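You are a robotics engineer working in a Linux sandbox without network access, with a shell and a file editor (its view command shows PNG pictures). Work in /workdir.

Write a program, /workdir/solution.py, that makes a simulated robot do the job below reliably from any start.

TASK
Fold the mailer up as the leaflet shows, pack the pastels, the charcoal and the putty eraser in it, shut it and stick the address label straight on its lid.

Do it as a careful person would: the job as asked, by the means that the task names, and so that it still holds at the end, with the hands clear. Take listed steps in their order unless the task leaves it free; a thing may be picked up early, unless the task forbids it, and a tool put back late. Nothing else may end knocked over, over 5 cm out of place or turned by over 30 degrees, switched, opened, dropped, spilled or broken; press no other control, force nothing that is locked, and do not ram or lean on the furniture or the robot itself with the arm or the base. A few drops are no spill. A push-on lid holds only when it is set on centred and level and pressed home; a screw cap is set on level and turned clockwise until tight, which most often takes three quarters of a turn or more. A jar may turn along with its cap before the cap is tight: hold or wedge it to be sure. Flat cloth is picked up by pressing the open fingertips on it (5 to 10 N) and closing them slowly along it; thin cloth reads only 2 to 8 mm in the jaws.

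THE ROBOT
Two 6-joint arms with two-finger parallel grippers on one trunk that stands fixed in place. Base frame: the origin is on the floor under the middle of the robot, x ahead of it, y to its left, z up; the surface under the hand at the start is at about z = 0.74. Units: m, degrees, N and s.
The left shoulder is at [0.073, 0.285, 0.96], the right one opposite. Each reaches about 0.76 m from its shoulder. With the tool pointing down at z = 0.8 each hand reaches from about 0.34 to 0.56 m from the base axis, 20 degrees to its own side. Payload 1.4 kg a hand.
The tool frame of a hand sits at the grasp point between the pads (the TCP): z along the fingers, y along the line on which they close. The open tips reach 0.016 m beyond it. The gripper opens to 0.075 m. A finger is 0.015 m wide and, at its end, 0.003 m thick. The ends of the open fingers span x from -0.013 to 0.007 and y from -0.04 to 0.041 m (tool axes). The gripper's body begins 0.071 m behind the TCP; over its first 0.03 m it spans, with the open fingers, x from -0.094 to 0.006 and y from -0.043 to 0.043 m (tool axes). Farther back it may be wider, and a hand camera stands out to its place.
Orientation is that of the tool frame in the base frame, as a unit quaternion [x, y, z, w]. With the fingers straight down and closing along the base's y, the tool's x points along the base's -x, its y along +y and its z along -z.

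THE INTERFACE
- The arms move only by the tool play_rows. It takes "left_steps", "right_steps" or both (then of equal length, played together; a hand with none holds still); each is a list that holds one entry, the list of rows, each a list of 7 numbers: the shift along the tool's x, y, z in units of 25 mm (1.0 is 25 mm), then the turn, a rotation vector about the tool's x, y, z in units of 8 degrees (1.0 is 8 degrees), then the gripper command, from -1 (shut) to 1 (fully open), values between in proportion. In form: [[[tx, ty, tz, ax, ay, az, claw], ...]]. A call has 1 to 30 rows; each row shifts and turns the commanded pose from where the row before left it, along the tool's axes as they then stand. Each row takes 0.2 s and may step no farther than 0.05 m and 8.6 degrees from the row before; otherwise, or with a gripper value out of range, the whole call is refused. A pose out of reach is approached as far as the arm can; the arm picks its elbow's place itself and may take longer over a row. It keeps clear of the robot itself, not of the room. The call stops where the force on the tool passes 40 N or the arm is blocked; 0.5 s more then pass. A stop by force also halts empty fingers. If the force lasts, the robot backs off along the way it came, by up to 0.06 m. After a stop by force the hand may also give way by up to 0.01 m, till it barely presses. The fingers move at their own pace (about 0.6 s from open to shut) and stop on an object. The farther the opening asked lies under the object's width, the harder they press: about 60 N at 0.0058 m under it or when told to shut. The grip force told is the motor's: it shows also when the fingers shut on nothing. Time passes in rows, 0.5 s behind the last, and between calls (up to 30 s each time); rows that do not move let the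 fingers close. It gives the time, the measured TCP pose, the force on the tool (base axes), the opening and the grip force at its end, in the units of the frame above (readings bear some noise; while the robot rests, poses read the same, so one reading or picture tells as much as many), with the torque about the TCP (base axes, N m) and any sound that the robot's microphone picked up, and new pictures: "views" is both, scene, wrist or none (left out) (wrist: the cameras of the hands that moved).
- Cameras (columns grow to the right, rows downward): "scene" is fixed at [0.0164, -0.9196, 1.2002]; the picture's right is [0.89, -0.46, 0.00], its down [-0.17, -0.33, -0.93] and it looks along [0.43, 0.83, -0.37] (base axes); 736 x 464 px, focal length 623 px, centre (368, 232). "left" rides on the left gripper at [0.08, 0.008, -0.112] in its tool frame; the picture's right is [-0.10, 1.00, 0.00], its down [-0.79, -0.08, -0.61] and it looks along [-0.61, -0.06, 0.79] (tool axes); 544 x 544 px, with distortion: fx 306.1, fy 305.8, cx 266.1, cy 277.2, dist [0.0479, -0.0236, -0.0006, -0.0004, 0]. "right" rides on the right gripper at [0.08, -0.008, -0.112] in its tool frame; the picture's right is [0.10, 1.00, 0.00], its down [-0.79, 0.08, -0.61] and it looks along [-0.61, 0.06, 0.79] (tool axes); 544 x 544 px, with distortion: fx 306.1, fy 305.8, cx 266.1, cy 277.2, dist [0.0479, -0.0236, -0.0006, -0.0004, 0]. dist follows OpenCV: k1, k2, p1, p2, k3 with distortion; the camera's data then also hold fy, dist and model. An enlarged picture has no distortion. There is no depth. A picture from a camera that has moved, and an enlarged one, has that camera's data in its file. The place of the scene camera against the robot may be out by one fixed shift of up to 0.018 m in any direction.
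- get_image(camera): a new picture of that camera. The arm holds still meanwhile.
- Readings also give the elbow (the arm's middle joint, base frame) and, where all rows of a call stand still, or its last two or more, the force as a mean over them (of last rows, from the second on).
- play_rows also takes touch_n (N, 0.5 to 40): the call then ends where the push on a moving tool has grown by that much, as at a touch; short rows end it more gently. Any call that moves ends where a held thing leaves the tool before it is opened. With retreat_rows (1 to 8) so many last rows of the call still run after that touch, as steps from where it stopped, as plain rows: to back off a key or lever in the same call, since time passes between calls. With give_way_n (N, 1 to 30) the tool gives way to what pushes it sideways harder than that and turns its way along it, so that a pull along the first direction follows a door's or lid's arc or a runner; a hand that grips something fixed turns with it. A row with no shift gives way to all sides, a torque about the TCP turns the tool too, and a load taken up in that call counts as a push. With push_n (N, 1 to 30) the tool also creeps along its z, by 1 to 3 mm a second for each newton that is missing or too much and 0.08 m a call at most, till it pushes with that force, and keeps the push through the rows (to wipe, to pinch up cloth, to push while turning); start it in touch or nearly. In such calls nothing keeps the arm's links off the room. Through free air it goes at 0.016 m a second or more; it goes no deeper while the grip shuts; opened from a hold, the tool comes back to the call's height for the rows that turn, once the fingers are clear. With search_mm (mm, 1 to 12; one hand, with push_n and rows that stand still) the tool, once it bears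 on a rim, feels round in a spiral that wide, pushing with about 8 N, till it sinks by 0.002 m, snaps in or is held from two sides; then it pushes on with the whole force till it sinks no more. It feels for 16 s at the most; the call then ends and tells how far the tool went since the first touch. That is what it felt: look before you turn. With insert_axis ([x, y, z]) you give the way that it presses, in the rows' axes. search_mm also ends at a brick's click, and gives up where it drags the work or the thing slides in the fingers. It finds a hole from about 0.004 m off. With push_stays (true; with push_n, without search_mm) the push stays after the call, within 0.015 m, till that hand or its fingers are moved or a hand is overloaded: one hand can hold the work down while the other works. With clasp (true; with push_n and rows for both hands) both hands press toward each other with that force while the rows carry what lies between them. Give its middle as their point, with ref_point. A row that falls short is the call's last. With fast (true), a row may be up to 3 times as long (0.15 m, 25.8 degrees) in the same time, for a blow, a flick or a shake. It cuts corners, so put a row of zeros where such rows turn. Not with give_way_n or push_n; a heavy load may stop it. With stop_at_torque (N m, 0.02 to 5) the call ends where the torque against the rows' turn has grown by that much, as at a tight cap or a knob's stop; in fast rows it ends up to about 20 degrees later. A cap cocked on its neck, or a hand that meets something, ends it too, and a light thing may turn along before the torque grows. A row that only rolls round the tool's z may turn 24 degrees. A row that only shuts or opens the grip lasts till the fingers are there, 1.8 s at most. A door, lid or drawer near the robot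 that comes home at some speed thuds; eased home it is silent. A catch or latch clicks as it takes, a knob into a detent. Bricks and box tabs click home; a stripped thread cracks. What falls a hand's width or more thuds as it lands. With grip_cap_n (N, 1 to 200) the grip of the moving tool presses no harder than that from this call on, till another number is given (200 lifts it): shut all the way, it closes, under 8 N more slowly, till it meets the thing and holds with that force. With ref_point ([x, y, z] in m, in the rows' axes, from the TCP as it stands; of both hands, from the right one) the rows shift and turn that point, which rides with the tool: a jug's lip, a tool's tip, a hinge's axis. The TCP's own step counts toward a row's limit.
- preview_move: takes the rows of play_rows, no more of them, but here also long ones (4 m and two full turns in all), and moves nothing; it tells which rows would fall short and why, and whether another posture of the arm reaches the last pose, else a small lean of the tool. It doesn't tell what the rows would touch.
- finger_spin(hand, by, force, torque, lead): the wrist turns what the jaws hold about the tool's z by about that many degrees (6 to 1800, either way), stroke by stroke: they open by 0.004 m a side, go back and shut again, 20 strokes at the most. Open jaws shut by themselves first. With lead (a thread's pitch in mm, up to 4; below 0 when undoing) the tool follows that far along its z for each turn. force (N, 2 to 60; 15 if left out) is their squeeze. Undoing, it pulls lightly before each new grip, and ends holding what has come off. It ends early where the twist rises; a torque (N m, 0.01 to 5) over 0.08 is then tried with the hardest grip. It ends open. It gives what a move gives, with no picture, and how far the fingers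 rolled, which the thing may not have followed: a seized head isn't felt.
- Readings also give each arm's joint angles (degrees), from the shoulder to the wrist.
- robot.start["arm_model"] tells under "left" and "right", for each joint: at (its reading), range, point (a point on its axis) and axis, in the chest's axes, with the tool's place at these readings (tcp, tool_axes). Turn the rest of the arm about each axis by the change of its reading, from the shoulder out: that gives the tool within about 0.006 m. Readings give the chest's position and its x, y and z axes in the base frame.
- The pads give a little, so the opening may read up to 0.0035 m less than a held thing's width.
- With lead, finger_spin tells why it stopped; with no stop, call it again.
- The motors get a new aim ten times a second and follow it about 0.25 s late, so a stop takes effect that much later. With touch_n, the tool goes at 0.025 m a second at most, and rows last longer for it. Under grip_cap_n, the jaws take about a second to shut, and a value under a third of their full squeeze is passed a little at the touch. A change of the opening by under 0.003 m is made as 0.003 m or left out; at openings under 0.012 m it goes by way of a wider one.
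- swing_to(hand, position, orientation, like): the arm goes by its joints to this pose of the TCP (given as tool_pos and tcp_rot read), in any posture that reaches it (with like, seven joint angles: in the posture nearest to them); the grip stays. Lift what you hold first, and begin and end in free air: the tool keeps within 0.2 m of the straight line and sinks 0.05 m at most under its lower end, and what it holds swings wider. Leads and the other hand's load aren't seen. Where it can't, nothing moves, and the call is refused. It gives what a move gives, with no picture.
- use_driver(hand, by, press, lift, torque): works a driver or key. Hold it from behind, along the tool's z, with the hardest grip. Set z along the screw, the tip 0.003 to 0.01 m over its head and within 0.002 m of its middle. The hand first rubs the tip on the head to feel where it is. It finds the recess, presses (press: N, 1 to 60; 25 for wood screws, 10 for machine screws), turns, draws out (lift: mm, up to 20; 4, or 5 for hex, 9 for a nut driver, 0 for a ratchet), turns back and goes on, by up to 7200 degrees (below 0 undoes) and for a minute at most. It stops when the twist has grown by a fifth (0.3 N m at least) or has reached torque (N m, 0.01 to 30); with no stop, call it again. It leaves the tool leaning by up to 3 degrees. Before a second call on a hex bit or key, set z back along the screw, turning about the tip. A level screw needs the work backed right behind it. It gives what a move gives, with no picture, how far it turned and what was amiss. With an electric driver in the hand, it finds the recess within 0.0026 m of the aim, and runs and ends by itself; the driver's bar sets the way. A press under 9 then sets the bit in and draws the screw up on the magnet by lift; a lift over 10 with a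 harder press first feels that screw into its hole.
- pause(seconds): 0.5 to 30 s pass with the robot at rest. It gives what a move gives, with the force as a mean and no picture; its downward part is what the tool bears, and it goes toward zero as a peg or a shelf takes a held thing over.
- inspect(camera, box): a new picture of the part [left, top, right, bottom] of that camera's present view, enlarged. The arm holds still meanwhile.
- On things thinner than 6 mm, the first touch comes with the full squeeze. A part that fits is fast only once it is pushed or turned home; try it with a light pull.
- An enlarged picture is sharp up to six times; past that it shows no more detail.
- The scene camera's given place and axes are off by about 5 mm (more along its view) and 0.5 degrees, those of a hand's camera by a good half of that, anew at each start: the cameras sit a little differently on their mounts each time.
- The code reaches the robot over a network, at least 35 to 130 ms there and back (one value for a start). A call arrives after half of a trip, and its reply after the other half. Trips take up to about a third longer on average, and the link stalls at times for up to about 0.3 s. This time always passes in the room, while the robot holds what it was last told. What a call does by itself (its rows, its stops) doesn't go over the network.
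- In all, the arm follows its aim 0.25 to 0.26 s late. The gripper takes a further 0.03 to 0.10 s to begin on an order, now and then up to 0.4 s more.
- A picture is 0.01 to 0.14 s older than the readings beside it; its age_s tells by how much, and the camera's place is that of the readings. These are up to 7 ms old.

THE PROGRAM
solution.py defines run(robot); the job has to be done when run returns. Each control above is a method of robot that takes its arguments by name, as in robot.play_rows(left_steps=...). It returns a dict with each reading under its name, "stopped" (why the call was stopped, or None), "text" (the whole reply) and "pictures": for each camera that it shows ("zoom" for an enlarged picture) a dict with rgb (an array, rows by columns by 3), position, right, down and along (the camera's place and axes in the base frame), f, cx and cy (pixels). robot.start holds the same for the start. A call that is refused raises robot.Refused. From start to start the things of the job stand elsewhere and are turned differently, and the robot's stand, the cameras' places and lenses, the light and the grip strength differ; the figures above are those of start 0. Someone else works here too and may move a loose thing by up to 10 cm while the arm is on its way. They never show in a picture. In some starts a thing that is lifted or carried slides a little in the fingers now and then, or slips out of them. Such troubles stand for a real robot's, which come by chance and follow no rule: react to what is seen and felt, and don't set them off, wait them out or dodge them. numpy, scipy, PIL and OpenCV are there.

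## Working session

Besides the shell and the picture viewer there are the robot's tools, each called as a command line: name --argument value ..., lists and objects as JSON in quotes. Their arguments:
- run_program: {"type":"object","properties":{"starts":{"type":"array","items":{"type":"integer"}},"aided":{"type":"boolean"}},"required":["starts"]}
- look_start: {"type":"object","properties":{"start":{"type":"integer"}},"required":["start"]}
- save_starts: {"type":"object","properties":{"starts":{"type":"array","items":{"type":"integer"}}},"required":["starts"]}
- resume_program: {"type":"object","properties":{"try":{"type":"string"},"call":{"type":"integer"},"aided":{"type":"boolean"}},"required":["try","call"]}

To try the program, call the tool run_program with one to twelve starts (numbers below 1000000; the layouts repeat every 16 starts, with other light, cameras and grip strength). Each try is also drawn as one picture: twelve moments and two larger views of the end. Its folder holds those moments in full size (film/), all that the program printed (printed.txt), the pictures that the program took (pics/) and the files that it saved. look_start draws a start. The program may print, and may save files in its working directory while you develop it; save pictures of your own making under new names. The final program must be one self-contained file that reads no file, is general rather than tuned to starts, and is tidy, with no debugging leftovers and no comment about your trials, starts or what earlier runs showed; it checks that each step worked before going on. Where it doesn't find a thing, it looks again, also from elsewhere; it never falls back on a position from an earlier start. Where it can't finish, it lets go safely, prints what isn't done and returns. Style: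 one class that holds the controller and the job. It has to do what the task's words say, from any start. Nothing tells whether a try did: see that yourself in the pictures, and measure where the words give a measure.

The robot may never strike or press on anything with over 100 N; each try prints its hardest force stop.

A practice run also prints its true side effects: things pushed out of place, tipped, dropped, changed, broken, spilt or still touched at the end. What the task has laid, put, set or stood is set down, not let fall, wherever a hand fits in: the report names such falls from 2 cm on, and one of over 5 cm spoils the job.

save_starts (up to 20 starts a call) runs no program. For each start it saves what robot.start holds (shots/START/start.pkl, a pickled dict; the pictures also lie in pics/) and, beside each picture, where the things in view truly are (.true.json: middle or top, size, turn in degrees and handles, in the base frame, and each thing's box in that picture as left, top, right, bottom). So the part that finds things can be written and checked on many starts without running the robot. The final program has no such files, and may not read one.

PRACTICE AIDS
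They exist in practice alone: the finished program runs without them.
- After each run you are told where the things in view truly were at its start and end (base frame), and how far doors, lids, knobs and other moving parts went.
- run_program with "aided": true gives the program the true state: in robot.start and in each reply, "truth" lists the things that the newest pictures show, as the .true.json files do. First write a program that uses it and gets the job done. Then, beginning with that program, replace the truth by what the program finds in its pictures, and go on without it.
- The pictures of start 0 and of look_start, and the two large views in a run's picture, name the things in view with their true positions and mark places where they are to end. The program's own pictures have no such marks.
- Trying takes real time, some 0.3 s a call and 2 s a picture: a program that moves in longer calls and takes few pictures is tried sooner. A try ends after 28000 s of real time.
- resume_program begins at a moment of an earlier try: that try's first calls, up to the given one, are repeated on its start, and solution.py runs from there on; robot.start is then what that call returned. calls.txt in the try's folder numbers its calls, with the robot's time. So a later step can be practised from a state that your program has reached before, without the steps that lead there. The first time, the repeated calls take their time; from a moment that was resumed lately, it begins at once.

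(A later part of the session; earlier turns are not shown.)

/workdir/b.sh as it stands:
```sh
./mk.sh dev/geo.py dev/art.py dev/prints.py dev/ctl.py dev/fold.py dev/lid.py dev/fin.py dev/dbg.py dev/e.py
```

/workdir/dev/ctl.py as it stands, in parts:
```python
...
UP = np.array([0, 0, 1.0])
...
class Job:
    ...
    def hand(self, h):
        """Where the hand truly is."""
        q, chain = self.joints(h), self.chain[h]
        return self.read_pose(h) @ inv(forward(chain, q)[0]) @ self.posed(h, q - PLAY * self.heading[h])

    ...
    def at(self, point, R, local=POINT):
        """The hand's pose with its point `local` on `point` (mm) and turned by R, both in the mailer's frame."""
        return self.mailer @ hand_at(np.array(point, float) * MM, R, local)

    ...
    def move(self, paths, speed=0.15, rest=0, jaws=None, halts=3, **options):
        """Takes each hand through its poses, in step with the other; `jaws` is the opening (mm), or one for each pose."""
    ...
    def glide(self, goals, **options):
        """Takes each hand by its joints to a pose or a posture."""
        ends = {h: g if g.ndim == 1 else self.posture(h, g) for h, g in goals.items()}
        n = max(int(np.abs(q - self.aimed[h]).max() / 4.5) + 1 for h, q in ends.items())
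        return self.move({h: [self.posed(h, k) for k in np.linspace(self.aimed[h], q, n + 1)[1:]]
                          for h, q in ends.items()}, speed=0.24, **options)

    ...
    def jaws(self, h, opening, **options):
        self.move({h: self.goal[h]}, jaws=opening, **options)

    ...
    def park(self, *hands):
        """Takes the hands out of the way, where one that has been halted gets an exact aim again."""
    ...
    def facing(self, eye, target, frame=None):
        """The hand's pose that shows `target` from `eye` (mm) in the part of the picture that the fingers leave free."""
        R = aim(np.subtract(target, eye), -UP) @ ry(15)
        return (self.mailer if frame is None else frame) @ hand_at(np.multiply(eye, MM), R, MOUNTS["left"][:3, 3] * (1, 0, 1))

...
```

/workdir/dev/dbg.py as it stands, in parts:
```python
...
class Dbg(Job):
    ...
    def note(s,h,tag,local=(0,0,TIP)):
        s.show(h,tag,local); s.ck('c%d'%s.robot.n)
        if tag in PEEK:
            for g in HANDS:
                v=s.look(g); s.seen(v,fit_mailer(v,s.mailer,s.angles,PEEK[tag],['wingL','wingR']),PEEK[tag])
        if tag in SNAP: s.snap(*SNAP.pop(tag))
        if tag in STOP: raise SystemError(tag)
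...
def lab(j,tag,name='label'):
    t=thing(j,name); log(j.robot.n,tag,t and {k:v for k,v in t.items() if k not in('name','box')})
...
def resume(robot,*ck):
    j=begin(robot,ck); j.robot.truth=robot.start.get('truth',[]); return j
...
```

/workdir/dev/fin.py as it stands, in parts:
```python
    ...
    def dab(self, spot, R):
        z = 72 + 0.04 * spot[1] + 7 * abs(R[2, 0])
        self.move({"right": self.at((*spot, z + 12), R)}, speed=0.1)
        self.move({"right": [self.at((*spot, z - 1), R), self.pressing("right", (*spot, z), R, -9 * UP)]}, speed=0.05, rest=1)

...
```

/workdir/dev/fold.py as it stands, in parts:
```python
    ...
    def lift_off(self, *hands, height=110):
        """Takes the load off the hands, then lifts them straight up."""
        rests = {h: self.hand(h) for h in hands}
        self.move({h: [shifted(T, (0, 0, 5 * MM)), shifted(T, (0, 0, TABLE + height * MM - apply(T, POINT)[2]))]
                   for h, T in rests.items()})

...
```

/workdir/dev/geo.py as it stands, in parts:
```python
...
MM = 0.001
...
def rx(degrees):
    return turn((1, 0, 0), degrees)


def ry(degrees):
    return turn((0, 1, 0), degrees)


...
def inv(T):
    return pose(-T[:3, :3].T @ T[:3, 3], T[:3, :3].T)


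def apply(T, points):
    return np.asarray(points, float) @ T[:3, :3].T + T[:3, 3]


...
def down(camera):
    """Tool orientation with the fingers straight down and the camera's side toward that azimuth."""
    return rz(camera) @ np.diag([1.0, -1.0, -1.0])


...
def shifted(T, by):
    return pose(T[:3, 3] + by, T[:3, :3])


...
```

```bash
cd /workdir && ls runs/113_start126/film runs/113_start126/*.png; python3 - <<'E'
import cv2,numpy as np
a=cv2.imread('runs/113_start126/pics/641_right.png')[60:240,200:380]
b=cv2.imread('runs/113_start126/pics/572_right.png')
a=cv2.resize(a,(540,540),interpolation=cv2.INTER_CUBIC)
b=cv2.resize(b[0:330,110:440],(540,540),interpolation=cv2.INTER_CUBIC)
cv2.imwrite('v/m.png',np.hstack([a,b]))
E
grep -h "on lid\|slip \[\|laid" runs/113_*/log.txt runs/110_*/log.txt | cut -c1-100
```

```text
runs/113_start126/film.png

runs/113_start126/film:
00_0s.png
01_49s.png
02_93s.png
03_142s.png
04_216s.png
05_328s.png
06_424s.png
07_593s.png
08_834s.png
09_1033s.png
10_1234s.png
11_1390s.png
532 slip [-3.506  6.916  3.322] 4.102546996175004
534 laid l p 7.0,-31.2,95.1 d 0,0,-2 F -1,-0,3 g1 
599 on lid [10.035 -0.999] 2.0
533 slip [-4.391  5.06   2.827] 2.490981523975154
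535 laid l p 9.3,-31.1,91.2 d 0,1,1 F -1,-0,2 g0 
600 on lid [8. 0.] 2.0000000000000004
594 slip [-8.764  7.625  3.901] 6.973808118427761
596 laid l p 11.0,-28.8,101.8 d -1,-3,-7 F -2,-3,9 g0 M(0.395,0.048,0.741,-103.0,t0) 
663 on lid [8.745 2.886] 3.500000000000001
519 slip [-1.109  2.202  0.822] 0.8256826917346574
521 laid l p 9.0,-31.0,90.3 d -1,3,-1 F -2,2,3 g0 
586 on lid [ 9.    -3.991] 0.4999999999999972
549 slip [-0.461  0.893  0.095] 2.0737188797476533
551 laid l p 4.0,-26.0,90.2 d 2,-1,-2 F -0,0,4 g0 
616 on lid [ 8.113 -0.154] 3.0000000000000004
528 slip [-6.078  4.783  4.849] 4.260454158650909
530 laid l p 9.2,-30.5,90.8 d 1,1,1 F -1,1,3 g0 M(0.379,0.045,0.741,-101.0,t0) 
595 on lid [9.    0.026] 1.4999999999999971
531 slip [1.1   3.069 2.037] 3.0356896600857515
533 laid l p 1.5,-29.3,88.3 d 2,1,2 F -3,-0,4 g0 M(0.384,0.038,0.741,-103.0,t0) 
598 on lid [ 4. -2.] 1.9999999999999944
545 slip [-7.944  3.879  2.304] 2.1282919164775493
547 laid l p 11.3,-28.0,89.0 d 2,-1,2 F -0,-1,4 g0 M(0.385,0.047,0.741,-102.0,t0) 
612 on lid [6.748 2.773] 2.999999999999999
511 slip [-0.32   3.584  2.889] 2.9442860993755198
513 laid l p 3.8,-29.7,89.1 d 1,1,2 F -2,0,3 g0 
578 on lid [2.999 0.044] 2.5
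562 slip [-3.438  5.142  3.269] 2.9931010160807108
564 laid l p 5.9,-32.9,90.3 d 2,3,2 F -1,1,4 g0 M(0.377,0.051,0.741,-104.0,t0) 
629 on lid [ 9.017 -4.982] 1.0
533 slip [-5.131  2.266  1.84 ] 2.0425755850304643
535 laid l p 11.2,-27.5,91.6 d -1,-1,-2 F -2,-3,7 g0 M(0.389,0.041,0.742,-101.0,t0) 
600 on lid [6.999 4.044] 2.499999999999997
526 slip [1.465 3.069 1.427] 3.022910286056263
528 laid l p 3.9,-30.7,88.5 d -0,2,2 F -1,-0,3 g0 M(0.385,0.039,0.741,-103.0,t0) 
593 on lid [ 7.    -3.991] 0.5000000000000007
527 slip [1.236 0.947 0.816] 2.1529858433989566
529 laid l p 2.5,-27.9,86.5 d 2,1,2 F -1,1,4 g0 M(0.388,0.046,0.741,-104.0,t0) 
594 on lid [ 5.    -2.026] 1.4999999999999998
522 slip [-2.231  4.374  1.834] 0.9464134463817386
524 laid l p 8.4,-31.9,92.4 d 0,2,-1 F -0,1,3 g0 M(0.394,0.041,0.741,-103.0,t0) 
589 on lid [ 6.176 -1.362] 3.0000000000000004
639 slip [-4.884  5.621  3.452] 2.171161484822658
641 laid l p 10.4,-31.3,91.8 d -0,1,1 F -2,-0,2 g0 tuck=88
706 on lid [11.    -1.983] 1.0000000000000004
557 slip [-1.618  6.893  3.825] 4.130861760210899
559 laid l p 2.9,-32.7,92.7 d 3,2,1 F -0,1,3 g0 
624 on lid [ 3.043 -0.955] 2.4999999999999964
537 slip [-4.816  2.946  2.937] 2.156082945425041
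539 laid l p 9.2,-28.3,91.5 d 1,-0,-1 F 0,-1,3 g0 M(0.386,0.05,0.741,-104.0,t0) 
604 on lid [11.     0.026] 1.499999999999997
527 slip [-1.493  3.877  2.5  ] 2.1211017202612905
529 laid l p 5.7,-31.3,89.7 d 1,2,1 F -0,-0,4 g1 
595 on lid [6.999 0.044] 2.499999999999999
538 slip [-8.689  7.355  4.081] 2.857997029024139
540 laid l p 16.2,-34.8,93.0 d -3,3,1 F -2,0,3 g0 M(0.384,0.049,0.741,-102.0,t0) 
605 on lid [14. -4.] -4.3268324734324286e-16
537 slip [1.924 0.075 1.16 ] 1.3685397228918026
539 laid l p 2.3,-27.6,88.3 d 2,1,-0 F -1,1,2 g0 M(0.389,0.046,0.741,-103.0,t0) 
604 on lid [5.956 0.999] 2.500000000000003
509 slip [-2.88   2.694  2.348] 4.425041153331133
511 laid l p 5.9,-28.3,89.2 d 1,-0,1 F -2,0,3 g0 
576 on lid [4.999 0.035] 1.9999999999999996
527 slip [-3.289  6.517  3.527] 1.2139831018050458
529 laid l p 7.3,-35.9,91.8 d 2,5,2 F -1,-0,4 g0 
594 on lid [ 9.    -4.009] 0.4999999999999975
547 slip [-10.001   4.134   3.606] 11.763313945159474
549 laid l p 8.2,-24.8,107.0 d 0,-3,-4 F -2,-0,7 g0 M(0.396,0.044,0.741,-103.0,t0) 
614 on lid [6.54  4.745] 3.999999999999995
```

View /workdir/v/m.png

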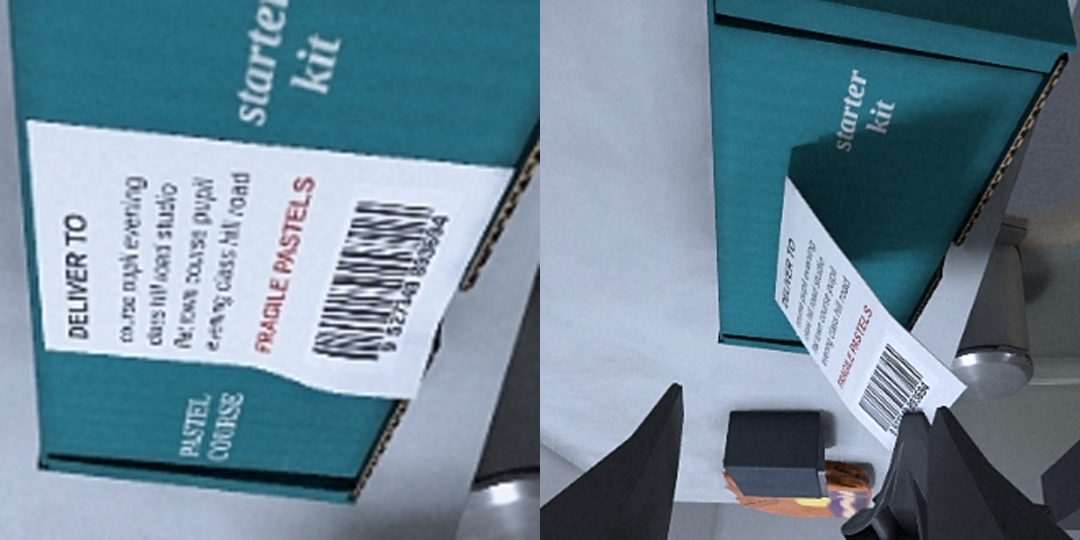

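```bash
cd /workdir && for d in runs/11[03]_*; do m=$(grep -o "M([^)]*)" $d/log.txt | tail -1); l=$(grep "SIGHT label" $d/log.txt | tail -1); o=$(grep "on lid" $d/log.txt | tail -1 | cut -d' ' -f4- | cut -c1-30); echo "${d#runs/} $m ${l#* SIGHT label} $o"; done; cat dev/dbg.py | sed -n 1,132p
```

```text
110_start112 M(0.388,0.046,0.741,-104.0,t0)  0.70 384,46,-103 true 389,46,812,-104,2 [ 5.    -2.026] 1.499999999999
110_start113 M(0.394,0.041,0.741,-103.0,t0)  0.70 386,36,-99 true 394,37,812,-102,2 [ 6.176 -1.362] 3.000000000000
110_start114 M(0.379,0.053,0.741,-103.0,t0)  0.66 382,35,-103 true 376,40,812,-103,2 [11.    -1.983] 1.000000000000
110_start115   0.86 399,436,-90 true 398,430,815,-90,0 
110_start116 M(0.399,0.046,0.741,-102.0,t0)  0.69 387,46,-100 true 399,47,812,-102,2 [ 3.043 -0.955] 2.499999999999
110_start117 M(0.386,0.05,0.741,-104.0,t0)  0.73 383,35,-103 true 383,39,812,-104,2 [11.     0.026] 1.499999999999
110_start118 M(0.392,0.041,0.741,-103.0,t0)  0.74 386,42,-100 true 391,40,812,-103,2 [6.999 0.044] 2.49999999999999
110_start119 M(0.384,0.049,0.741,-102.0,t0)  0.68 378,31,-103 true 379,37,813,-103,2 [14. -4.] -4.3268324734324286e
110_start122 M(0.389,0.046,0.741,-103.0,t0)  0.71 387,43,-101 true 390,43,812,-103,2 [5.956 0.999] 2.50000000000000
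110_start123 M(0.384,0.046,0.741,-102.0,t0)  0.58 386,36,-100 true 385,43,812,-102,2 [4.999 0.035] 1.99999999999999
110_start125 M(0.382,0.046,0.741,-102.0,t0)  0.77 378,38,-102 true 376,37,813,-103,2 [ 9.    -4.009] 0.499999999999
110_start127 M(0.396,0.044,0.741,-103.0,t0)  0.69 389,38,-99 true 398,36,812,-101,2 [6.54  4.745] 3.99999999999999
113_start120 M(0.378,0.048,0.741,-103.0,t0)  0.60 385,36,-101 true 377,39,812,-103,2 [10.035 -0.999] 2.0
113_start121 M(0.395,0.047,0.741,-102.0,t0)  0.63 381,38,-101 true 393,38,812,-102,2 [8. 0.] 2.0000000000000004
113_start124 M(0.394,0.048,0.741,-103.0,t0)  0.73 385,37,-99 true 393,40,812,-101,2 [8.745 2.886] 3.50000000000000
113_start126 M(0.39,0.038,0.741,-103.0,t0)  0.79 382,36,-102 true 387,29,815,-102,2 [ 9.    -3.991] 0.499999999999
113_start129 M(0.394,0.045,0.741,-104.0,t0)  0.72 385,38,-99 true 394,38,812,-102,2 [ 8.113 -0.154] 3.000000000000
113_start130 M(0.379,0.045,0.741,-102.0,t0)  0.70 386,33,-101 true 379,40,812,-102,2 [9.    0.026] 1.49999999999999
113_start131 M(0.384,0.039,0.741,-103.0,t0)  0.68 385,43,-100 true 386,41,812,-102,2 [ 4. -2.] 1.9999999999999944
113_start133 M(0.385,0.047,0.741,-102.0,t0)  0.71 387,43,-100 true 386,47,812,-101,2 [6.748 2.773] 2.99999999999999
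113_start135 M(0.383,0.049,0.741,-102.0,t0)  0.71 385,41,-100 true 384,47,812,-101,2 [2.999 0.044] 2.5
113_start136 M(0.377,0.051,0.741,-104.0,t0)  0.76 380,40,-103 true 372,43,813,-103,2 [ 9.017 -4.982] 1.0
113_start138 M(0.389,0.041,0.741,-101.0,t0)  0.70 387,41,-99 true 390,41,812,-101,2 [6.999 4.044] 2.49999999999999
113_start142 M(0.384,0.039,0.741,-103.0,t0)  0.73 378,39,-102 true 381,34,813,-103,2 [ 7.    -3.991] 0.500000000000

import pickle, os, time, traceback, glob
np.set_printoptions(precision=3, suppress=True, linewidth=200)
LOG=open('log.txt','w')
def log(*a): print(*a,file=LOG,flush=True)
SHORT={'front wall':'front','back wall':'back','lid':'lid','tuck flap':'tuck'}
for _s,_t in(('left','L'),('right','R')):
    for _a,_b in(('front ear','fear'),('back ear','bear'),('outer wall','outer'),('wall top','top'),('inner wall','inner'),('lid wing','wing')): SHORT[f'{_s} {_a}']=_b+_t
def fm(v,n=1): return ','.join(f'{x:.{n}f}' for x in v)
WATCH={}; LAST=[99,99]; SNAP={}; PEEK={}; STEP={}; STOP=[]
class Counted:
    def __init__(s,robot,n=0): s.r=robot; s.n=n; s.start=robot.start; s.Refused=robot.Refused; s.truth=robot.start.get('truth',[])
    def __getattr__(s,k):
        def f(**kw):
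            s.n+=1
            r=getattr(s.r,k)(**kw)
            if 'truth' in r: s.truth=r['truth']
            for t in s.truth:
                n=SHORT.get(t['name'][7:])
                if n in WATCH and 'now' in t and abs(t['now']-WATCH[n])>0.9:
                    WATCH[n]=t['now']; log('   ~',s.n,n,t['now'],'<'.join(f.name for f in traceback.extract_stack()[::-1][2:5]))
            if k!='preview_move':
                ex=[l for l in r['text'].split('\n') if not l.startswith(('left_','right_','chest','t:','left joints','right joints','taken')) and 'times; it has' not in l and 'stops so far' not in l and l.strip()]
                if ex or r['stopped']: log('   #',s.n,k,r['stopped'] or '',' | '.join(ex)[:260])
            elif 'short' in r['text']: log('   #',s.n,'preview',r['text'][-230:].replace('\n',' '))
            return r
        return f
class Dbg(Job):
    def ck(s,tag):
        d={k:v for k,v in s.__dict__.items() if k!='robot' and not callable(v)}; d['reply']={k:v for k,v in s.reply.items() if k!='pictures'}
        pickle.dump((s.robot.n,d),open(f'ck_{tag}.pkl','wb'))
    def note(s,h,tag,local=(0,0,TIP)):
        s.show(h,tag,local); s.ck('c%d'%s.robot.n)
        if tag in PEEK:
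            for g in HANDS:
                v=s.look(g); s.seen(v,fit_mailer(v,s.mailer,s.angles,PEEK[tag],['wingL','wingR']),PEEK[tag])
        if tag in SNAP: s.snap(*SNAP.pop(tag))
        if tag in STOP: raise SystemError(tag)
    def starting(s,i,name):
        log('=====',i,name,'call',s.robot.n,'t',s.reply['t'],time.strftime('%H:%M:%S')); s.ck(str(i))
        if i>=LAST[0]: raise SystemError('last')
    def troubled(s,e):
        log(s.robot.n,'TROUBLE',str(e)[:160],[f"{f.name}:{f.lineno}" for f in traceback.extract_tb(e.__traceback__)][1:]); LAST[1]-=1
        if LAST[1]<0: raise SystemError('troubles')
    def say(s,*a): log(s.robot.n,*a)
    def sighted(s,name,T,score):
        t=thing(s,name); log(s.robot.n,'SIGHT',name,'%.2f'%score,fm([*T[:2,3]*1000,yaw_of(T)],0),t and 'true '+fm([*np.array(t['centre'])*1000,t['yaw'],t['tilt']],0))
    def seen(s,view,fit,doubt):
        tr=s.ang(); m=s.tm()
        d=dict(view.__dict__); d.pop('votes',0)
        pickle.dump(dict(view={k:(v.astype('f2') if k in('colour','chroma','teal','grey') else v) for k,v in d.items()},mailer=s.mailer,angles=dict(s.angles),doubt=doubt,true=tr,tm=m),open(f'view_{s.robot.n:03d}.pkl','wb'))
        if not fit: log(s.robot.n,'SEE',view.hand[0],'no fit'); return
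        mv=inv(s.mailer)@fit.mailer; e=inv(s.tpose())@fit.mailer if m else np.eye(4)
        log(s.robot.n,'SEE',view.hand[0],'%.2f/%d'%(fit.share,sum(fit.shown.values())),'mv',fm([*mv[:2,3]*1000,yaw_of(mv)]),'err',fm([*e[:2,3]*1000,yaw_of(e)],0),' '.join(f"{k}={v:.0f}"+(f"({tr[k]:.0f})" if k in tr and abs(tr[k]-v)>2 else '') for k,v in fit.angles.items() if k in doubt or (k in tr and abs(tr[k]-v)>3)))
    def turning(s,paths,states,**o):
        n=STEP.get(len(states),0)
        if not n: return Job.turning(s,paths,states,**o)
        for i in range(0,len(states),n):
            Job.turning(s,{h:p[i:i+n] for h,p in paths.items()},states[i:i+n],**{k:(v[i:i+n] if isinstance(v,list) else v) for k,v in o.items()})
            h=list(paths)[0]; s.note(h,'st%d'%(i//n),(0,SIDE[h]*s.gap(h)/2,TIP))
            if 'st%d'%(i//n) in STOP: raise Unfinished('stop')
    def tpose(s):
        m=s.tm(); return flat_pose(m['centre'][0],m['centre'][1],m['yaw'])
    def follow(s):
        "truth-aided update of mailer pose and angles"
        s.take(s.robot.play_rows(left_steps=[[[0,0,0,0,0,0,s.opening['left']/37.5-1]]],views='scene'))
        T=s.tpose()
        if 'off' not in s.__dict__: s.off=s.mailer@inv(T)
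        s.mailer=s.off@T; s.angles.update(s.ang())
    def ang(s):
        return {SHORT[t['name'][7:]]:t['now'] for t in s.robot.truth if 'moves' in t and t['name'][7:] in SHORT}
    def tm(s):
        for t in s.robot.truth:
            if t['name']=='mailer': return t
    def mm(s,m):
        if not m: return ''
        t=f"M({m['centre'][0]},{m['centre'][1]},{m['centre'][2]},{m['yaw']},t{m['tilt']}) "
        if t==s.__dict__.get('_m'): return ''
        s._m=t; return t
    def tr(s):
        m=s.tm(); old=s.__dict__.setdefault('_a',{}); new={k:v for k,v in sorted(s.ang().items()) if abs(v-old.get(k,0))>0.7}; old.update(new)
        return s.mm(m)+' '.join(f'{k}={v:.0f}' for k,v in new.items())
    def show(s,h,tag='',local=(0,0,TIP)):
        T=s.hand(h); M=inv(s.mailer); p=apply(M@T,local)*1000; g=apply(M@s.goal[h],local)*1000
        log(s.robot.n,tag,h[0],'p',fm(p),'d',fm(g-p,0),'F',fm(M[:3,:3]@s.force(h),0),'g%.0f'%(s.gap(h)*1000),s.tr())
    def snap(s,at=(0,0,0.04),w=0.16):
        sc=s.scene; v=apply(s.mailer,at)-sc['position']; z=v@sc['along']; c=np.array([v@sc['right'],v@sc['down']])/z*sc['f']+[sc['cx'],sc['cy']]; k=w*sc['f']/z
        s.robot.inspect(camera='scene',box=[int(max(0,c[0]-k*1.58)),int(max(0,c[1]-k)),int(min(736,c[0]+k*1.58)),int(min(464,c[1]+k))]); log(s.robot.n,'snap',s.tr())
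def begin(robot,ck=None):
    if ck is None:
        j=Dbg(Counted(robot)); j.scene={k:v for k,v in robot.start['pictures']['scene'].items() if k!='rgb'}; return j
    n,d=pickle.load(open(sorted(glob.glob(f'/workdir/runs/{ck[0]}*/ck_{ck[1]}.pkl'),key=len)[0],'rb')); j=Dbg.__new__(Dbg); j.carrier=None; j.adrift=set(); j.__dict__.update(d); j.robot=Counted(robot,n); return j
def run(robot):
    try: exp(robot)
    except Exception as e: log("EXC",repr(e)[:200],[f"{f.name}:{f.lineno}" for f in traceback.extract_tb(e.__traceback__)][1:])
def ori(az,tx=0,ty=0):
    "mailer-frame orientation: camera side toward azimuth az, then top leaned by tx toward +x, ty toward +y"
    z=-unit([np.tan(np.radians(tx)),np.tan(np.radians(ty)),1]); ax=np.cross((0,0,-1),z); n=np.linalg.norm(ax)
    R=aim((0,0,-1),(np.cos(np.radians(az)),np.sin(np.radians(az)),0))
    return (turn(ax/n,np.degrees(np.arcsin(n))) if n>1e-9 else np.eye(3))@R
def wz(j,h,local=POINT,w=50):
    c=apply(inv(j.mount[h]),local); u,v=c[:2]/c[2]*306+(266,277)
    j.robot.inspect(camera=h,box=[int(max(0,u-w)),int(max(0,v-w)),int(min(544,u+w)),int(min(544,v+w))])
def cheat(j):
    m=j.tm(); j.mailer=flat_pose(m['centre'][0],m['centre'][1],m['yaw'])
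def cs(t): return np.cos(np.radians(t)),np.sin(np.radians(t))
def refind(j,h):
    v=j.look(h); T,H,share=fit_blank(v,j.mailer); T=v.T@T; j.mailer=flat_pose(T[0,3],T[1,3],yaw_of(T)); log('refind %.2f'%share,fm(T[:3,3]*1000),'%.1f'%yaw_of(T),j.tr())
def thing(j,name):
    for t in j.robot.truth:
        if t['name']==name: return t
def lab(j,tag,name='label'):
    t=thing(j,name); log(j.robot.n,tag,t and {k:v for k,v in t.items() if k not in('name','box')})
def preview(j,h,Ts):
    q,m=any_inverse(j.chain[h],j.errors[h],Ts[0])
    if m<1: return 'ik'
    qs=list(np.linspace(j.aimed[h],q,11)[1:])
    for T in Ts[1:]: qs.append(inverse(j.chain[h],j.errors[h],T,qs[-1])[0])
    t=j.robot.r.preview_move(**{h+'_steps':[j.rows(h,qs,[40]*len(qs))]})['text']
    return t

def resume(robot,*ck):
    j=begin(robot,ck); j.robot.truth=robot.start.get('truth',[]); return j
def auto(robot,pattern):
    "resume from the checkpoint that matches robot.start"
    best=None
    for f in glob.glob('/workdir/runs/'+pattern):
        r=pickle.load(open(f,'rb'))[1]['reply']
        e=sum(np.abs(np.subtract(r[h+'_joint angles'],robot.start[h+'_joint angles'])).sum() for h in HANDS)+abs(r['t']-robot.start['t'])
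        if best is None or e<best[0]: best=e,f
    log('auto',best); f=best[1]
    return resume(robot,f.split('/')[3],os.path.basename(f)[3:-4])
```

```bash
cd /workdir && python3 - <<'E'
import cv2,numpy as np
a=cv2.imread('runs/113_start126/film.png'); print(a.shape)
h=a.shape[0]
b=a[int(h*0.58):]
cv2.imwrite('v/m.png',cv2.resize(b,None,fx=0.75,fy=0.75,interpolation=cv2.INTER_AREA))
E
```

```text
(1000, 1280, 3)
```

View /workdir/v/m.png

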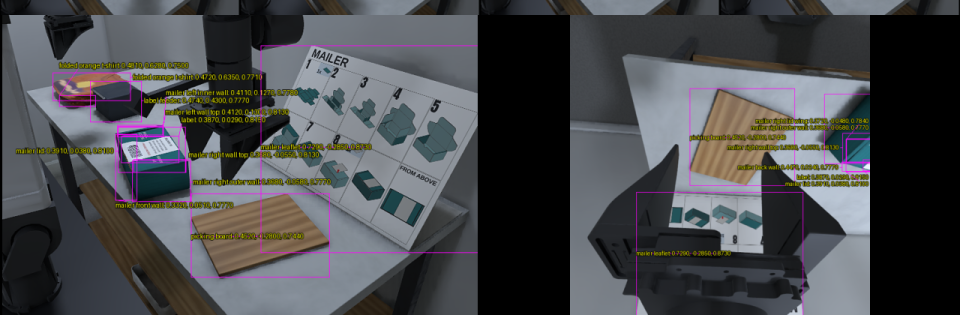

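```bash
cd /workdir && cat > dev/e.py <<'E'
def exp(robot):
    j=resume(robot,'113_start126','c521'); s=j
    def shot(h,tag):
        T=j.hand(h)@j.mount[h]; c=apply(inv(T)@j.mailer,(0.005,-0.01,0.075)); u,v=c[:2]/c[2]*306+(266,277); w=0.085*306/c[2]
        j.robot.inspect(camera=h,box=[int(max(0,u-w)),int(max(0,v-w)),int(min(544,u+w)),int(min(544,v+w))]); lab(j,tag)
    shot('right','laid')
    last=j.goal['left']
    R = rx(5) @ ry(28) @ down(0)
    s.glide({"right": s.at((50, 30, 125), R)}, jaws=0)
    s.dab((5, 30), R)
    shot('right','dab')
    s.jaws("left", 16, rest=3)
    shot('right','opened')
    s.move({"left": [shifted(last, s.mailer[:3, :3] @ k * MM) for k in ((0, -42, 2), (0, -48, 54))]}, speed=0.04)
    shot('right','off')
    s.park("left")
    s.lift_off("right", height=90)
    s.glide({"left": s.facing((-210, -70, 190), (0, -10, 75))}, jaws=75, rest=2)
    shot('left','free')
    R = rx(8) @ ry(12) @ down(0)
    s.glide({"right": s.at((11, 40, 100), R)}, jaws=0)
    for y in np.linspace(47.5, -47.5, 6):
        for x in (11, -13, 35):
            s.dab((x, y), R)
            s.move({"right": shifted(s.hand("right"), 10 * MM * UP)})
        s.note("right", 'dab')
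        shot('left','row')
E
./b.sh
```

```text
built
```

resume_program --try "113_start126" --call 521 --aided true

```text
start 126: the program ran to its end; ended at 1327 s after 18 calls; force stops 0; side effects: none; picture: runs/114_start126/film.png
truly, at the start (base frame, m): mailer middle [0.439, 0.079, 0.741], turned -71.0 degrees; pastels middle [0.515, -0.298, 0.757], turned -102.0 degrees; mailer inside top [0.443, 0.08, 0.743], turned -71.0 degrees; charcoal middle [0.442, -0.278, 0.756], turned -108.0 degrees; putty eraser middle [0.378, -0.271, 0.756], turned -97.0 degrees; label middle [0.448, 0.43, 0.815], turned -90.0 degrees; mailer left front ear middle [0.311, 0.162, 0.741], turned to -0.0 degrees (shut 90.0, open 0.0); mailer front wall middle [0.35, 0.047, 0.741], turned to 0.0 degrees (shut 90.0, open 0.0); mailer right front ear middle [0.391, -0.067, 0.741], turned to -0.0 degrees (shut 90.0, open 0.0); mailer left outer wall middle [0.395, 0.205, 0.741], turned to -0.0 degrees (shut 90.0, open 0.0); mailer left wall top middle [0.382, 0.242, 0.741], turned to 0.0 degrees (shut 90.0, open 0.0); mailer left inner wall middle [0.369, 0.278, 0.741], turned to 0.0 degrees (shut 90.0, open 0.0); mailer right outer wall middle [0.483, -0.048, 0.741], turned to -0.0 degrees (shut 90.0, open 0.0); mailer right wall top middle [0.496, -0.084, 0.741], turned to 0.0 degrees (shut 90.0, open 0.0); mailer left back ear middle [0.487, 0.224, 0.741], turned to 0.0 degrees (shut 90.0, open 0.0); mailer right inner wall middle [0.509, -0.12, 0.741], turned to 0.0 degrees (shut 90.0, open 0.0)
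truly, at the end (base frame, m): mailer middle [0.39, 0.038, 0.741], turned -103.0 degrees; pastels middle [0.381, 0.063, 0.752], turned -103.0 degrees; mailer inside top [0.394, 0.037, 0.743], turned -103.0 degrees; charcoal middle [0.43, 0.032, 0.751], turned -103.0 degrees; label middle [0.387, 0.03, 0.813], turned -102.0 degrees; mailer lid middle [0.391, 0.038, 0.81], turned to 91.5 degrees (shut 90.0, open 0.0); mailer back wall middle [0.447, 0.025, 0.777], turned to 90.8 degrees (shut 90.0, open 0.0); mailer right wall top middle [0.369, -0.055, 0.813], turned to 89.2 degrees (shut 90.0, open 0.0); mailer right lid wing middle [0.372, -0.048, 0.784], turned to 89.2 degrees (shut 90.0, open 0.0); mailer right back ear middle [0.4, -0.062, 0.775], turned to 89.5 degrees (shut 90.0, open 0.0); mailer right inner wall middle [0.369, -0.051, 0.778], turned to 90.2 degrees (shut 90.0, open 0.0); mailer left wall top middle [0.412, 0.131, 0.813], turned to 87.8 degrees (shut 90.0, open 0.0); mailer right outer wall middle [0.368, -0.058, 0.777], turned to 89.6 degrees (shut 90.0, open 0.0); mailer tuck flap middle [0.335, 0.051, 0.776], turned to 88.2 degrees (shut 90.0, open 0.0); mailer front wall middle [0.332, 0.051, 0.777], turned to 89.4 degrees (shut 90.0, open 0.0); mailer left lid wing middle [0.412, 0.123, 0.784], turned to 89.2 degrees (shut 90.0, open 0.0)
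truly, parts that move: mailer left front ear turns from 90 (shut) to 0 (open) degrees: -0 at the start, -55.2 to 152.2 on the way, 89.5 at the end; mailer front wall turns from 90 (shut) to 0 (open) degrees: 0 at the start, 0 to 154.1 on the way, 89.4 at the end; mailer right front ear turns from 90 (shut) to 0 (open) degrees: -0 at the start, -55.2 to 139 on the way, 89.5 at the end; mailer left outer wall turns from 90 (shut) to 0 (open) degrees: -0 at the start, -0.9 to 90 on the way, 89.6 at the end; mailer left wall top turns from 90 (shut) to 0 (open) degrees: 0 at the start, -0.2 to 98.8 on the way, 87.8 at the end; mailer left inner wall turns from 90 (shut) to 0 (open) degrees: 0 at the start, 0 to 108 on the way, 91.6 at the end; mailer right outer wall turns from 90 (shut) to 0 (open) degrees: -0 at the start, -0 to 90.3 on the way, 89.6 at the end; mailer right wall top turns from 90 (shut) to 0 (open) degrees: 0 at the start, -0.1 to 99.1 on the way, 89.2 at the end
```

```bash
cd /workdir && cat runs/114_start126/log.txt | cut -c1-250; ls runs/114_start126/pics; python3 - <<'E'
import cv2,numpy as np,glob
fs=sorted(glob.glob('runs/114_start126/pics/*zoom*.png'))
ims=[cv2.resize(cv2.imread(f),(300,300),interpolation=cv2.INTER_AREA) for f in fs]
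while len(ims)%4: ims.append(0*ims[0])
cv2.imwrite('v/m.png',np.vstack([np.hstack(ims[i:i+4]) for i in range(0,len(ims),4)]))
E
```

```text
522 laid {'centre': [0.393, 0.028, 0.825], 'size': [0.076, 0.114, 0.0], 'yaw': -102.0, 'tilt': 3, 'foot_top_z': [0.811, 0.84]}
526 dab {'centre': [0.393, 0.028, 0.825], 'size': [0.076, 0.114, 0.0], 'yaw': -102.0, 'tilt': 1, 'foot_top_z': [0.811, 0.839]}
528 opened {'centre': [0.39, 0.029, 0.823], 'size': [0.076, 0.114, 0.0], 'yaw': -102.0, 'tilt': 1, 'foot_top_z': [0.811, 0.834]}
530 off {'centre': [0.387, 0.03, 0.814], 'size': [0.076, 0.114, 0.0], 'yaw': -102.0, 'tilt': 1, 'foot_top_z': [0.811, 0.818]}
534 free {'centre': [0.387, 0.03, 0.813], 'size': [0.076, 0.114, 0.0], 'yaw': -102.0, 'tilt': 2, 'foot_top_z': [0.811, 0.815]}
   # 539 play_rows  right hand out of reach, approached as far as the arm can: row 1 (row 1: the arm would meet the other arm; short by 0.012 m and 1.0 degrees)
EXC Unfinished('an arm fell short of its aim') ['exp:2179', 'dab:1915', 'move:827', 'after_halt:845', 'require:707']
577_zoom.json
577_zoom.png
581_zoom.json
581_zoom.png
583_zoom.json
583_zoom.png
585_zoom.json
585_zoom.png
589_zoom.json
589_zoom.png
```

View /workdir/v/m.png

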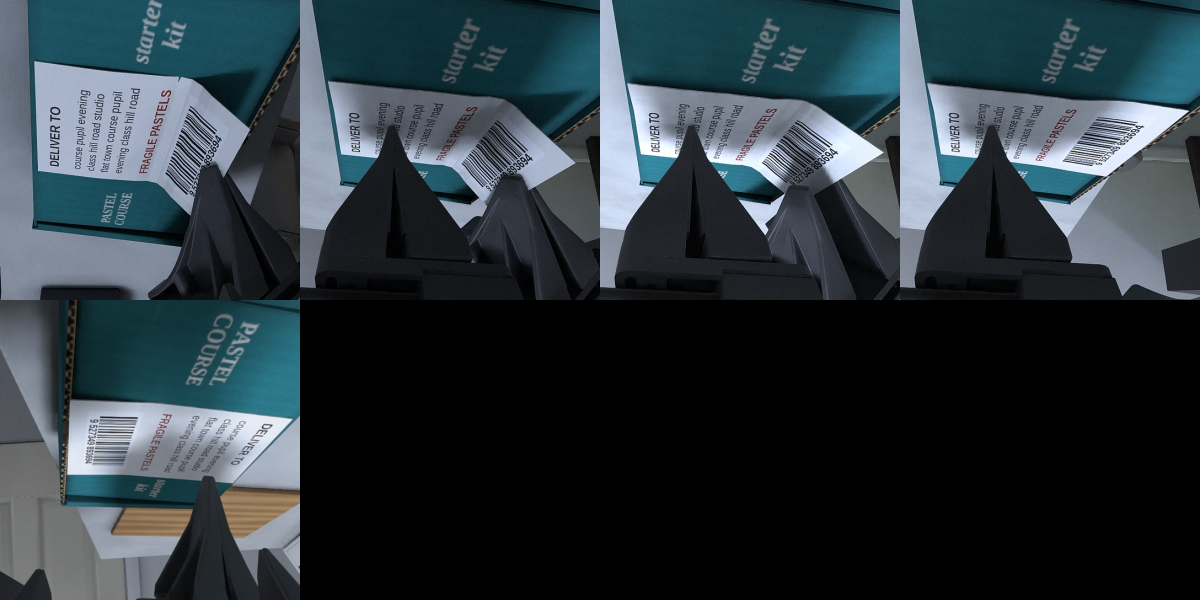

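```bash
cd /workdir && cat > dev/e.py <<'E'
def exp(robot):
    j=resume(robot,'113_start126','c521'); s=j
    def shot(h,tag):
        T=j.hand(h)@j.mount[h]; c=apply(inv(T)@j.mailer,(0.005,-0.01,0.075)); u,v=c[:2]/c[2]*306+(266,277); w=0.075*306/c[2]
        j.robot.inspect(camera=h,box=[int(max(0,u-w)),int(max(0,v-w)),int(min(544,u+w)),int(min(544,v+w))]); lab(j,tag)
    last=j.goal['left']
    R = rx(5) @ ry(28) @ down(0)
    s.glide({"right": s.at((50, 30, 125), R)}, jaws=0)
    s.dab((5, 30), R)
    s.jaws("left", 16, rest=3)
    s.move({"left": [shifted(last, s.mailer[:3, :3] @ k * MM) for k in ((0, -42, 2), (0, -48, 54))]}, speed=0.04)
    s.park("left")
    s.lift_off("right", height=90)
    s.glide({"left": s.facing((-300, -70, 200), (0, -10, 75))}, jaws=75, rest=2)
    shot('left','free')
    R = rx(8) @ ry(12) @ down(0)
    s.glide({"right": s.at((11, 40, 100), R)}, jaws=0)
    for y in np.linspace(47.5, -47.5, 6):
        for x in (11, -13, 35):
            s.dab((x, y), R)
            s.note("right", 'dab')
            s.move({"right": shifted(s.hand("right"), 10 * MM * UP)})
            if y<0 or x>30: shot('left','row')
E
./b.sh
```

```text
built
```

resume_program --try "113_start126" --call 521 --aided true

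```text
start 126: the program ran to its end; ended at 1387 s after 76 calls; force stops 0; side effects: none; picture: runs/115_start126/film.png
truly, at the start (base frame, m): mailer middle [0.439, 0.079, 0.741], turned -71.0 degrees; pastels middle [0.515, -0.298, 0.757], turned -102.0 degrees; mailer inside top [0.443, 0.08, 0.743], turned -71.0 degrees; charcoal middle [0.442, -0.278, 0.756], turned -108.0 degrees; putty eraser middle [0.378, -0.271, 0.756], turned -97.0 degrees; label middle [0.448, 0.43, 0.815], turned -90.0 degrees; mailer left front ear middle [0.311, 0.162, 0.741], turned to -0.0 degrees (shut 90.0, open 0.0); mailer front wall middle [0.35, 0.047, 0.741], turned to 0.0 degrees (shut 90.0, open 0.0); mailer right front ear middle [0.391, -0.067, 0.741], turned to -0.0 degrees (shut 90.0, open 0.0); mailer left outer wall middle [0.395, 0.205, 0.741], turned to -0.0 degrees (shut 90.0, open 0.0); mailer left wall top middle [0.382, 0.242, 0.741], turned to 0.0 degrees (shut 90.0, open 0.0); mailer left inner wall middle [0.369, 0.278, 0.741], turned to 0.0 degrees (shut 90.0, open 0.0); mailer right outer wall middle [0.483, -0.048, 0.741], turned to -0.0 degrees (shut 90.0, open 0.0); mailer right wall top middle [0.496, -0.084, 0.741], turned to 0.0 degrees (shut 90.0, open 0.0); mailer left back ear middle [0.487, 0.224, 0.741], turned to 0.0 degrees (shut 90.0, open 0.0); mailer right inner wall middle [0.509, -0.12, 0.741], turned to 0.0 degrees (shut 90.0, open 0.0)
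truly, at the end (base frame, m): mailer middle [0.39, 0.038, 0.741], turned -103.0 degrees; label middle [0.387, 0.029, 0.815], turned -102.0 degrees; mailer front wall middle [0.332, 0.051, 0.777], turned to 89.4 degrees (shut 90.0, open 0.0); mailer tuck flap middle [0.335, 0.051, 0.776], turned to 88.2 degrees (shut 90.0, open 0.0); mailer lid middle [0.391, 0.038, 0.81], turned to 91.5 degrees (shut 90.0, open 0.0); mailer right wall top middle [0.369, -0.055, 0.813], turned to 89.2 degrees (shut 90.0, open 0.0); mailer right front ear middle [0.337, -0.047, 0.776], turned to 89.5 degrees (shut 90.0, open 0.0); mailer right lid wing middle [0.372, -0.048, 0.784], turned to 89.2 degrees (shut 90.0, open 0.0); mailer right inner wall middle [0.369, -0.051, 0.778], turned to 90.2 degrees (shut 90.0, open 0.0); mailer right outer wall middle [0.368, -0.058, 0.777], turned to 89.6 degrees (shut 90.0, open 0.0); mailer back wall middle [0.447, 0.024, 0.777], turned to 90.9 degrees (shut 90.0, open 0.0); mailer left wall top middle [0.412, 0.13, 0.813], turned to 87.8 degrees (shut 90.0, open 0.0); mailer left lid wing middle [0.412, 0.122, 0.784], turned to 89.2 degrees (shut 90.0, open 0.0); mailer left front ear middle [0.38, 0.138, 0.776], turned to 89.5 degrees (shut 90.0, open 0.0); mailer left inner wall middle [0.411, 0.127, 0.778], turned to 91.6 degrees (shut 90.0, open 0.0); mailer left outer wall middle [0.413, 0.134, 0.777], turned to 89.6 degrees (shut 90.0, open 0.0)
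truly, parts that move: mailer left front ear turns from 90 (shut) to 0 (open) degrees: -0 at the start, -0 to 89.5 on the way, 89.5 at the end; mailer front wall turns from 90 (shut) to 0 (open) degrees: 0 at the start, 0 to 89.4 on the way, 89.4 at the end; mailer right front ear turns from 90 (shut) to 0 (open) degrees: -0 at the start, -0 to 89.5 on the way, 89.5 at the end; mailer left outer wall turns from 90 (shut) to 0 (open) degrees: -0 at the start, -0 to 89.6 on the way, 89.6 at the end; mailer left wall top turns from 90 (shut) to 0 (open) degrees: 0 at the start, 0 to 87.8 on the way, 87.8 at the end; mailer left inner wall turns from 90 (shut) to 0 (open) degrees: 0 at the start, 0 to 91.6 on the way, 91.6 at the end; mailer right outer wall turns from 90 (shut) to 0 (open) degrees: -0 at the start, -0 to 89.6 on the way, 89.6 at the end; mailer right wall top turns from 90 (shut) to 0 (open) degrees: 0 at the start, 0 to 89.2 on the way, 89.2 at the end
```

```bash
cd /workdir && cat runs/115_start126/log.txt | sed "s/'size': [^]]*],//" | cut -c1-150; python3 - <<'E'
import cv2,numpy as np,glob
fs=sorted(glob.glob('runs/115_start126/pics/*zoom*.png'))[1:]
ims=[cv2.resize(cv2.imread(f),(300,300),interpolation=cv2.INTER_AREA)[70:230] for f in fs]
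while len(ims)%4: ims.append(0*ims[0])
cv2.imwrite('v/m.png',np.vstack([np.hstack(ims[i:i+4]) for i in range(0,len(ims),4)]))
E
```

```text
530 free {'centre': [0.387, 0.03, 0.813],  'yaw': -102.0, 'tilt': 2, 'foot_top_z': [0.811, 0.815]}
533 dab r p 11.8,41.5,70.8 d 3,-1,-5 F 3,-3,8 g0 
536 dab r p -10.9,44.8,71.1 d 2,-4,-6 F -1,-0,10 g0 
539 dab r p 36.6,43.3,70.7 d 2,-3,-4 F 3,-2,7 g0 
541 row {'centre': [0.387, 0.03, 0.813],  'yaw': -102.0, 'tilt': 2, 'foot_top_z': [0.811, 0.814]}
543 dab r p 13.8,24.6,70.4 d 2,-3,-5 F -2,1,11 g0 
546 dab r p -10.1,25.3,70.3 d 2,-4,-5 F -4,1,10 g0 
549 dab r p 36.7,23.3,70.5 d 2,-2,-4 F 1,-0,6 g0 
551 row {'centre': [0.387, 0.03, 0.813],  'yaw': -102.0, 'tilt': 2, 'foot_top_z': [0.811, 0.814]}
553 dab r p 13.5,6.3,69.8 d 2,-4,-5 F -3,2,11 g0 
556 dab r p -10.4,7.8,69.6 d 2,-5,-5 F 2,-2,7 g0 
559 dab r p 37.6,4.7,69.7 d 2,-2,-4 F -3,2,8 g0 
561 row {'centre': [0.387, 0.03, 0.813],  'yaw': -102.0, 'tilt': 2, 'foot_top_z': [0.811, 0.814]}
563 dab r p 13.5,-13.7,69.1 d 2,-3,-4 F -3,1,12 g0 
565 row {'centre': [0.387, 0.03, 0.813],  'yaw': -102.0, 'tilt': 2, 'foot_top_z': [0.811, 0.814]}
567 dab r p -10.6,-11.6,68.9 d 2,-5,-5 F -4,1,11 g0 
569 row {'centre': [0.387, 0.03, 0.813],  'yaw': -102.0, 'tilt': 2, 'foot_top_z': [0.811, 0.814]}
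571 dab r p 37.3,-13.9,69.2 d 2,-2,-4 F -2,1,8 g0 
573 row {'centre': [0.387, 0.03, 0.813],  'yaw': -102.0, 'tilt': 2, 'foot_top_z': [0.811, 0.814]}
575 dab r p 13.3,-32.6,68.2 d 2,-2,-4 F 1,-2,8 g0 
577 row {'centre': [0.387, 0.029, 0.815],  'yaw': -102.0, 'tilt': 2, 'foot_top_z': [0.809, 0.821]}
579 dab r p -12.5,-30.9,69.5 d 4,-4,-6 F -1,1,10 g0 
581 row {'centre': [0.387, 0.03, 0.814],  'yaw': -102.0, 'tilt': 2, 'foot_top_z': [0.811, 0.817]}
583 dab r p 37.2,-32.5,68.4 d 2,-3,-4 F -3,1,10 g0 
585 row {'centre': [0.387, 0.029, 0.815],  'yaw': -102.0, 'tilt': 2, 'foot_top_z': [0.809, 0.821]}
587 dab r p 13.8,-52.3,67.7 d 2,-1,-4 F 1,0,7 g0 
589 row {'centre': [0.387, 0.029, 0.815],  'yaw': -102.0, 'tilt': 2, 'foot_top_z': [0.809, 0.821]}
591 dab r p -13.2,-49.6,69.1 d 5,-4,-6 F 5,-2,10 g0 
593 row {'centre': [0.387, 0.03, 0.814],  'yaw': -102.0, 'tilt': 2, 'foot_top_z': [0.811, 0.817]}
595 dab r p 37.7,-52.4,67.8 d 2,-1,-3 F -2,-0,7 g0 
597 row {'centre': [0.387, 0.029, 0.815],  'yaw': -102.0, 'tilt': 2, 'foot_top_z': [0.809, 0.821]}
```

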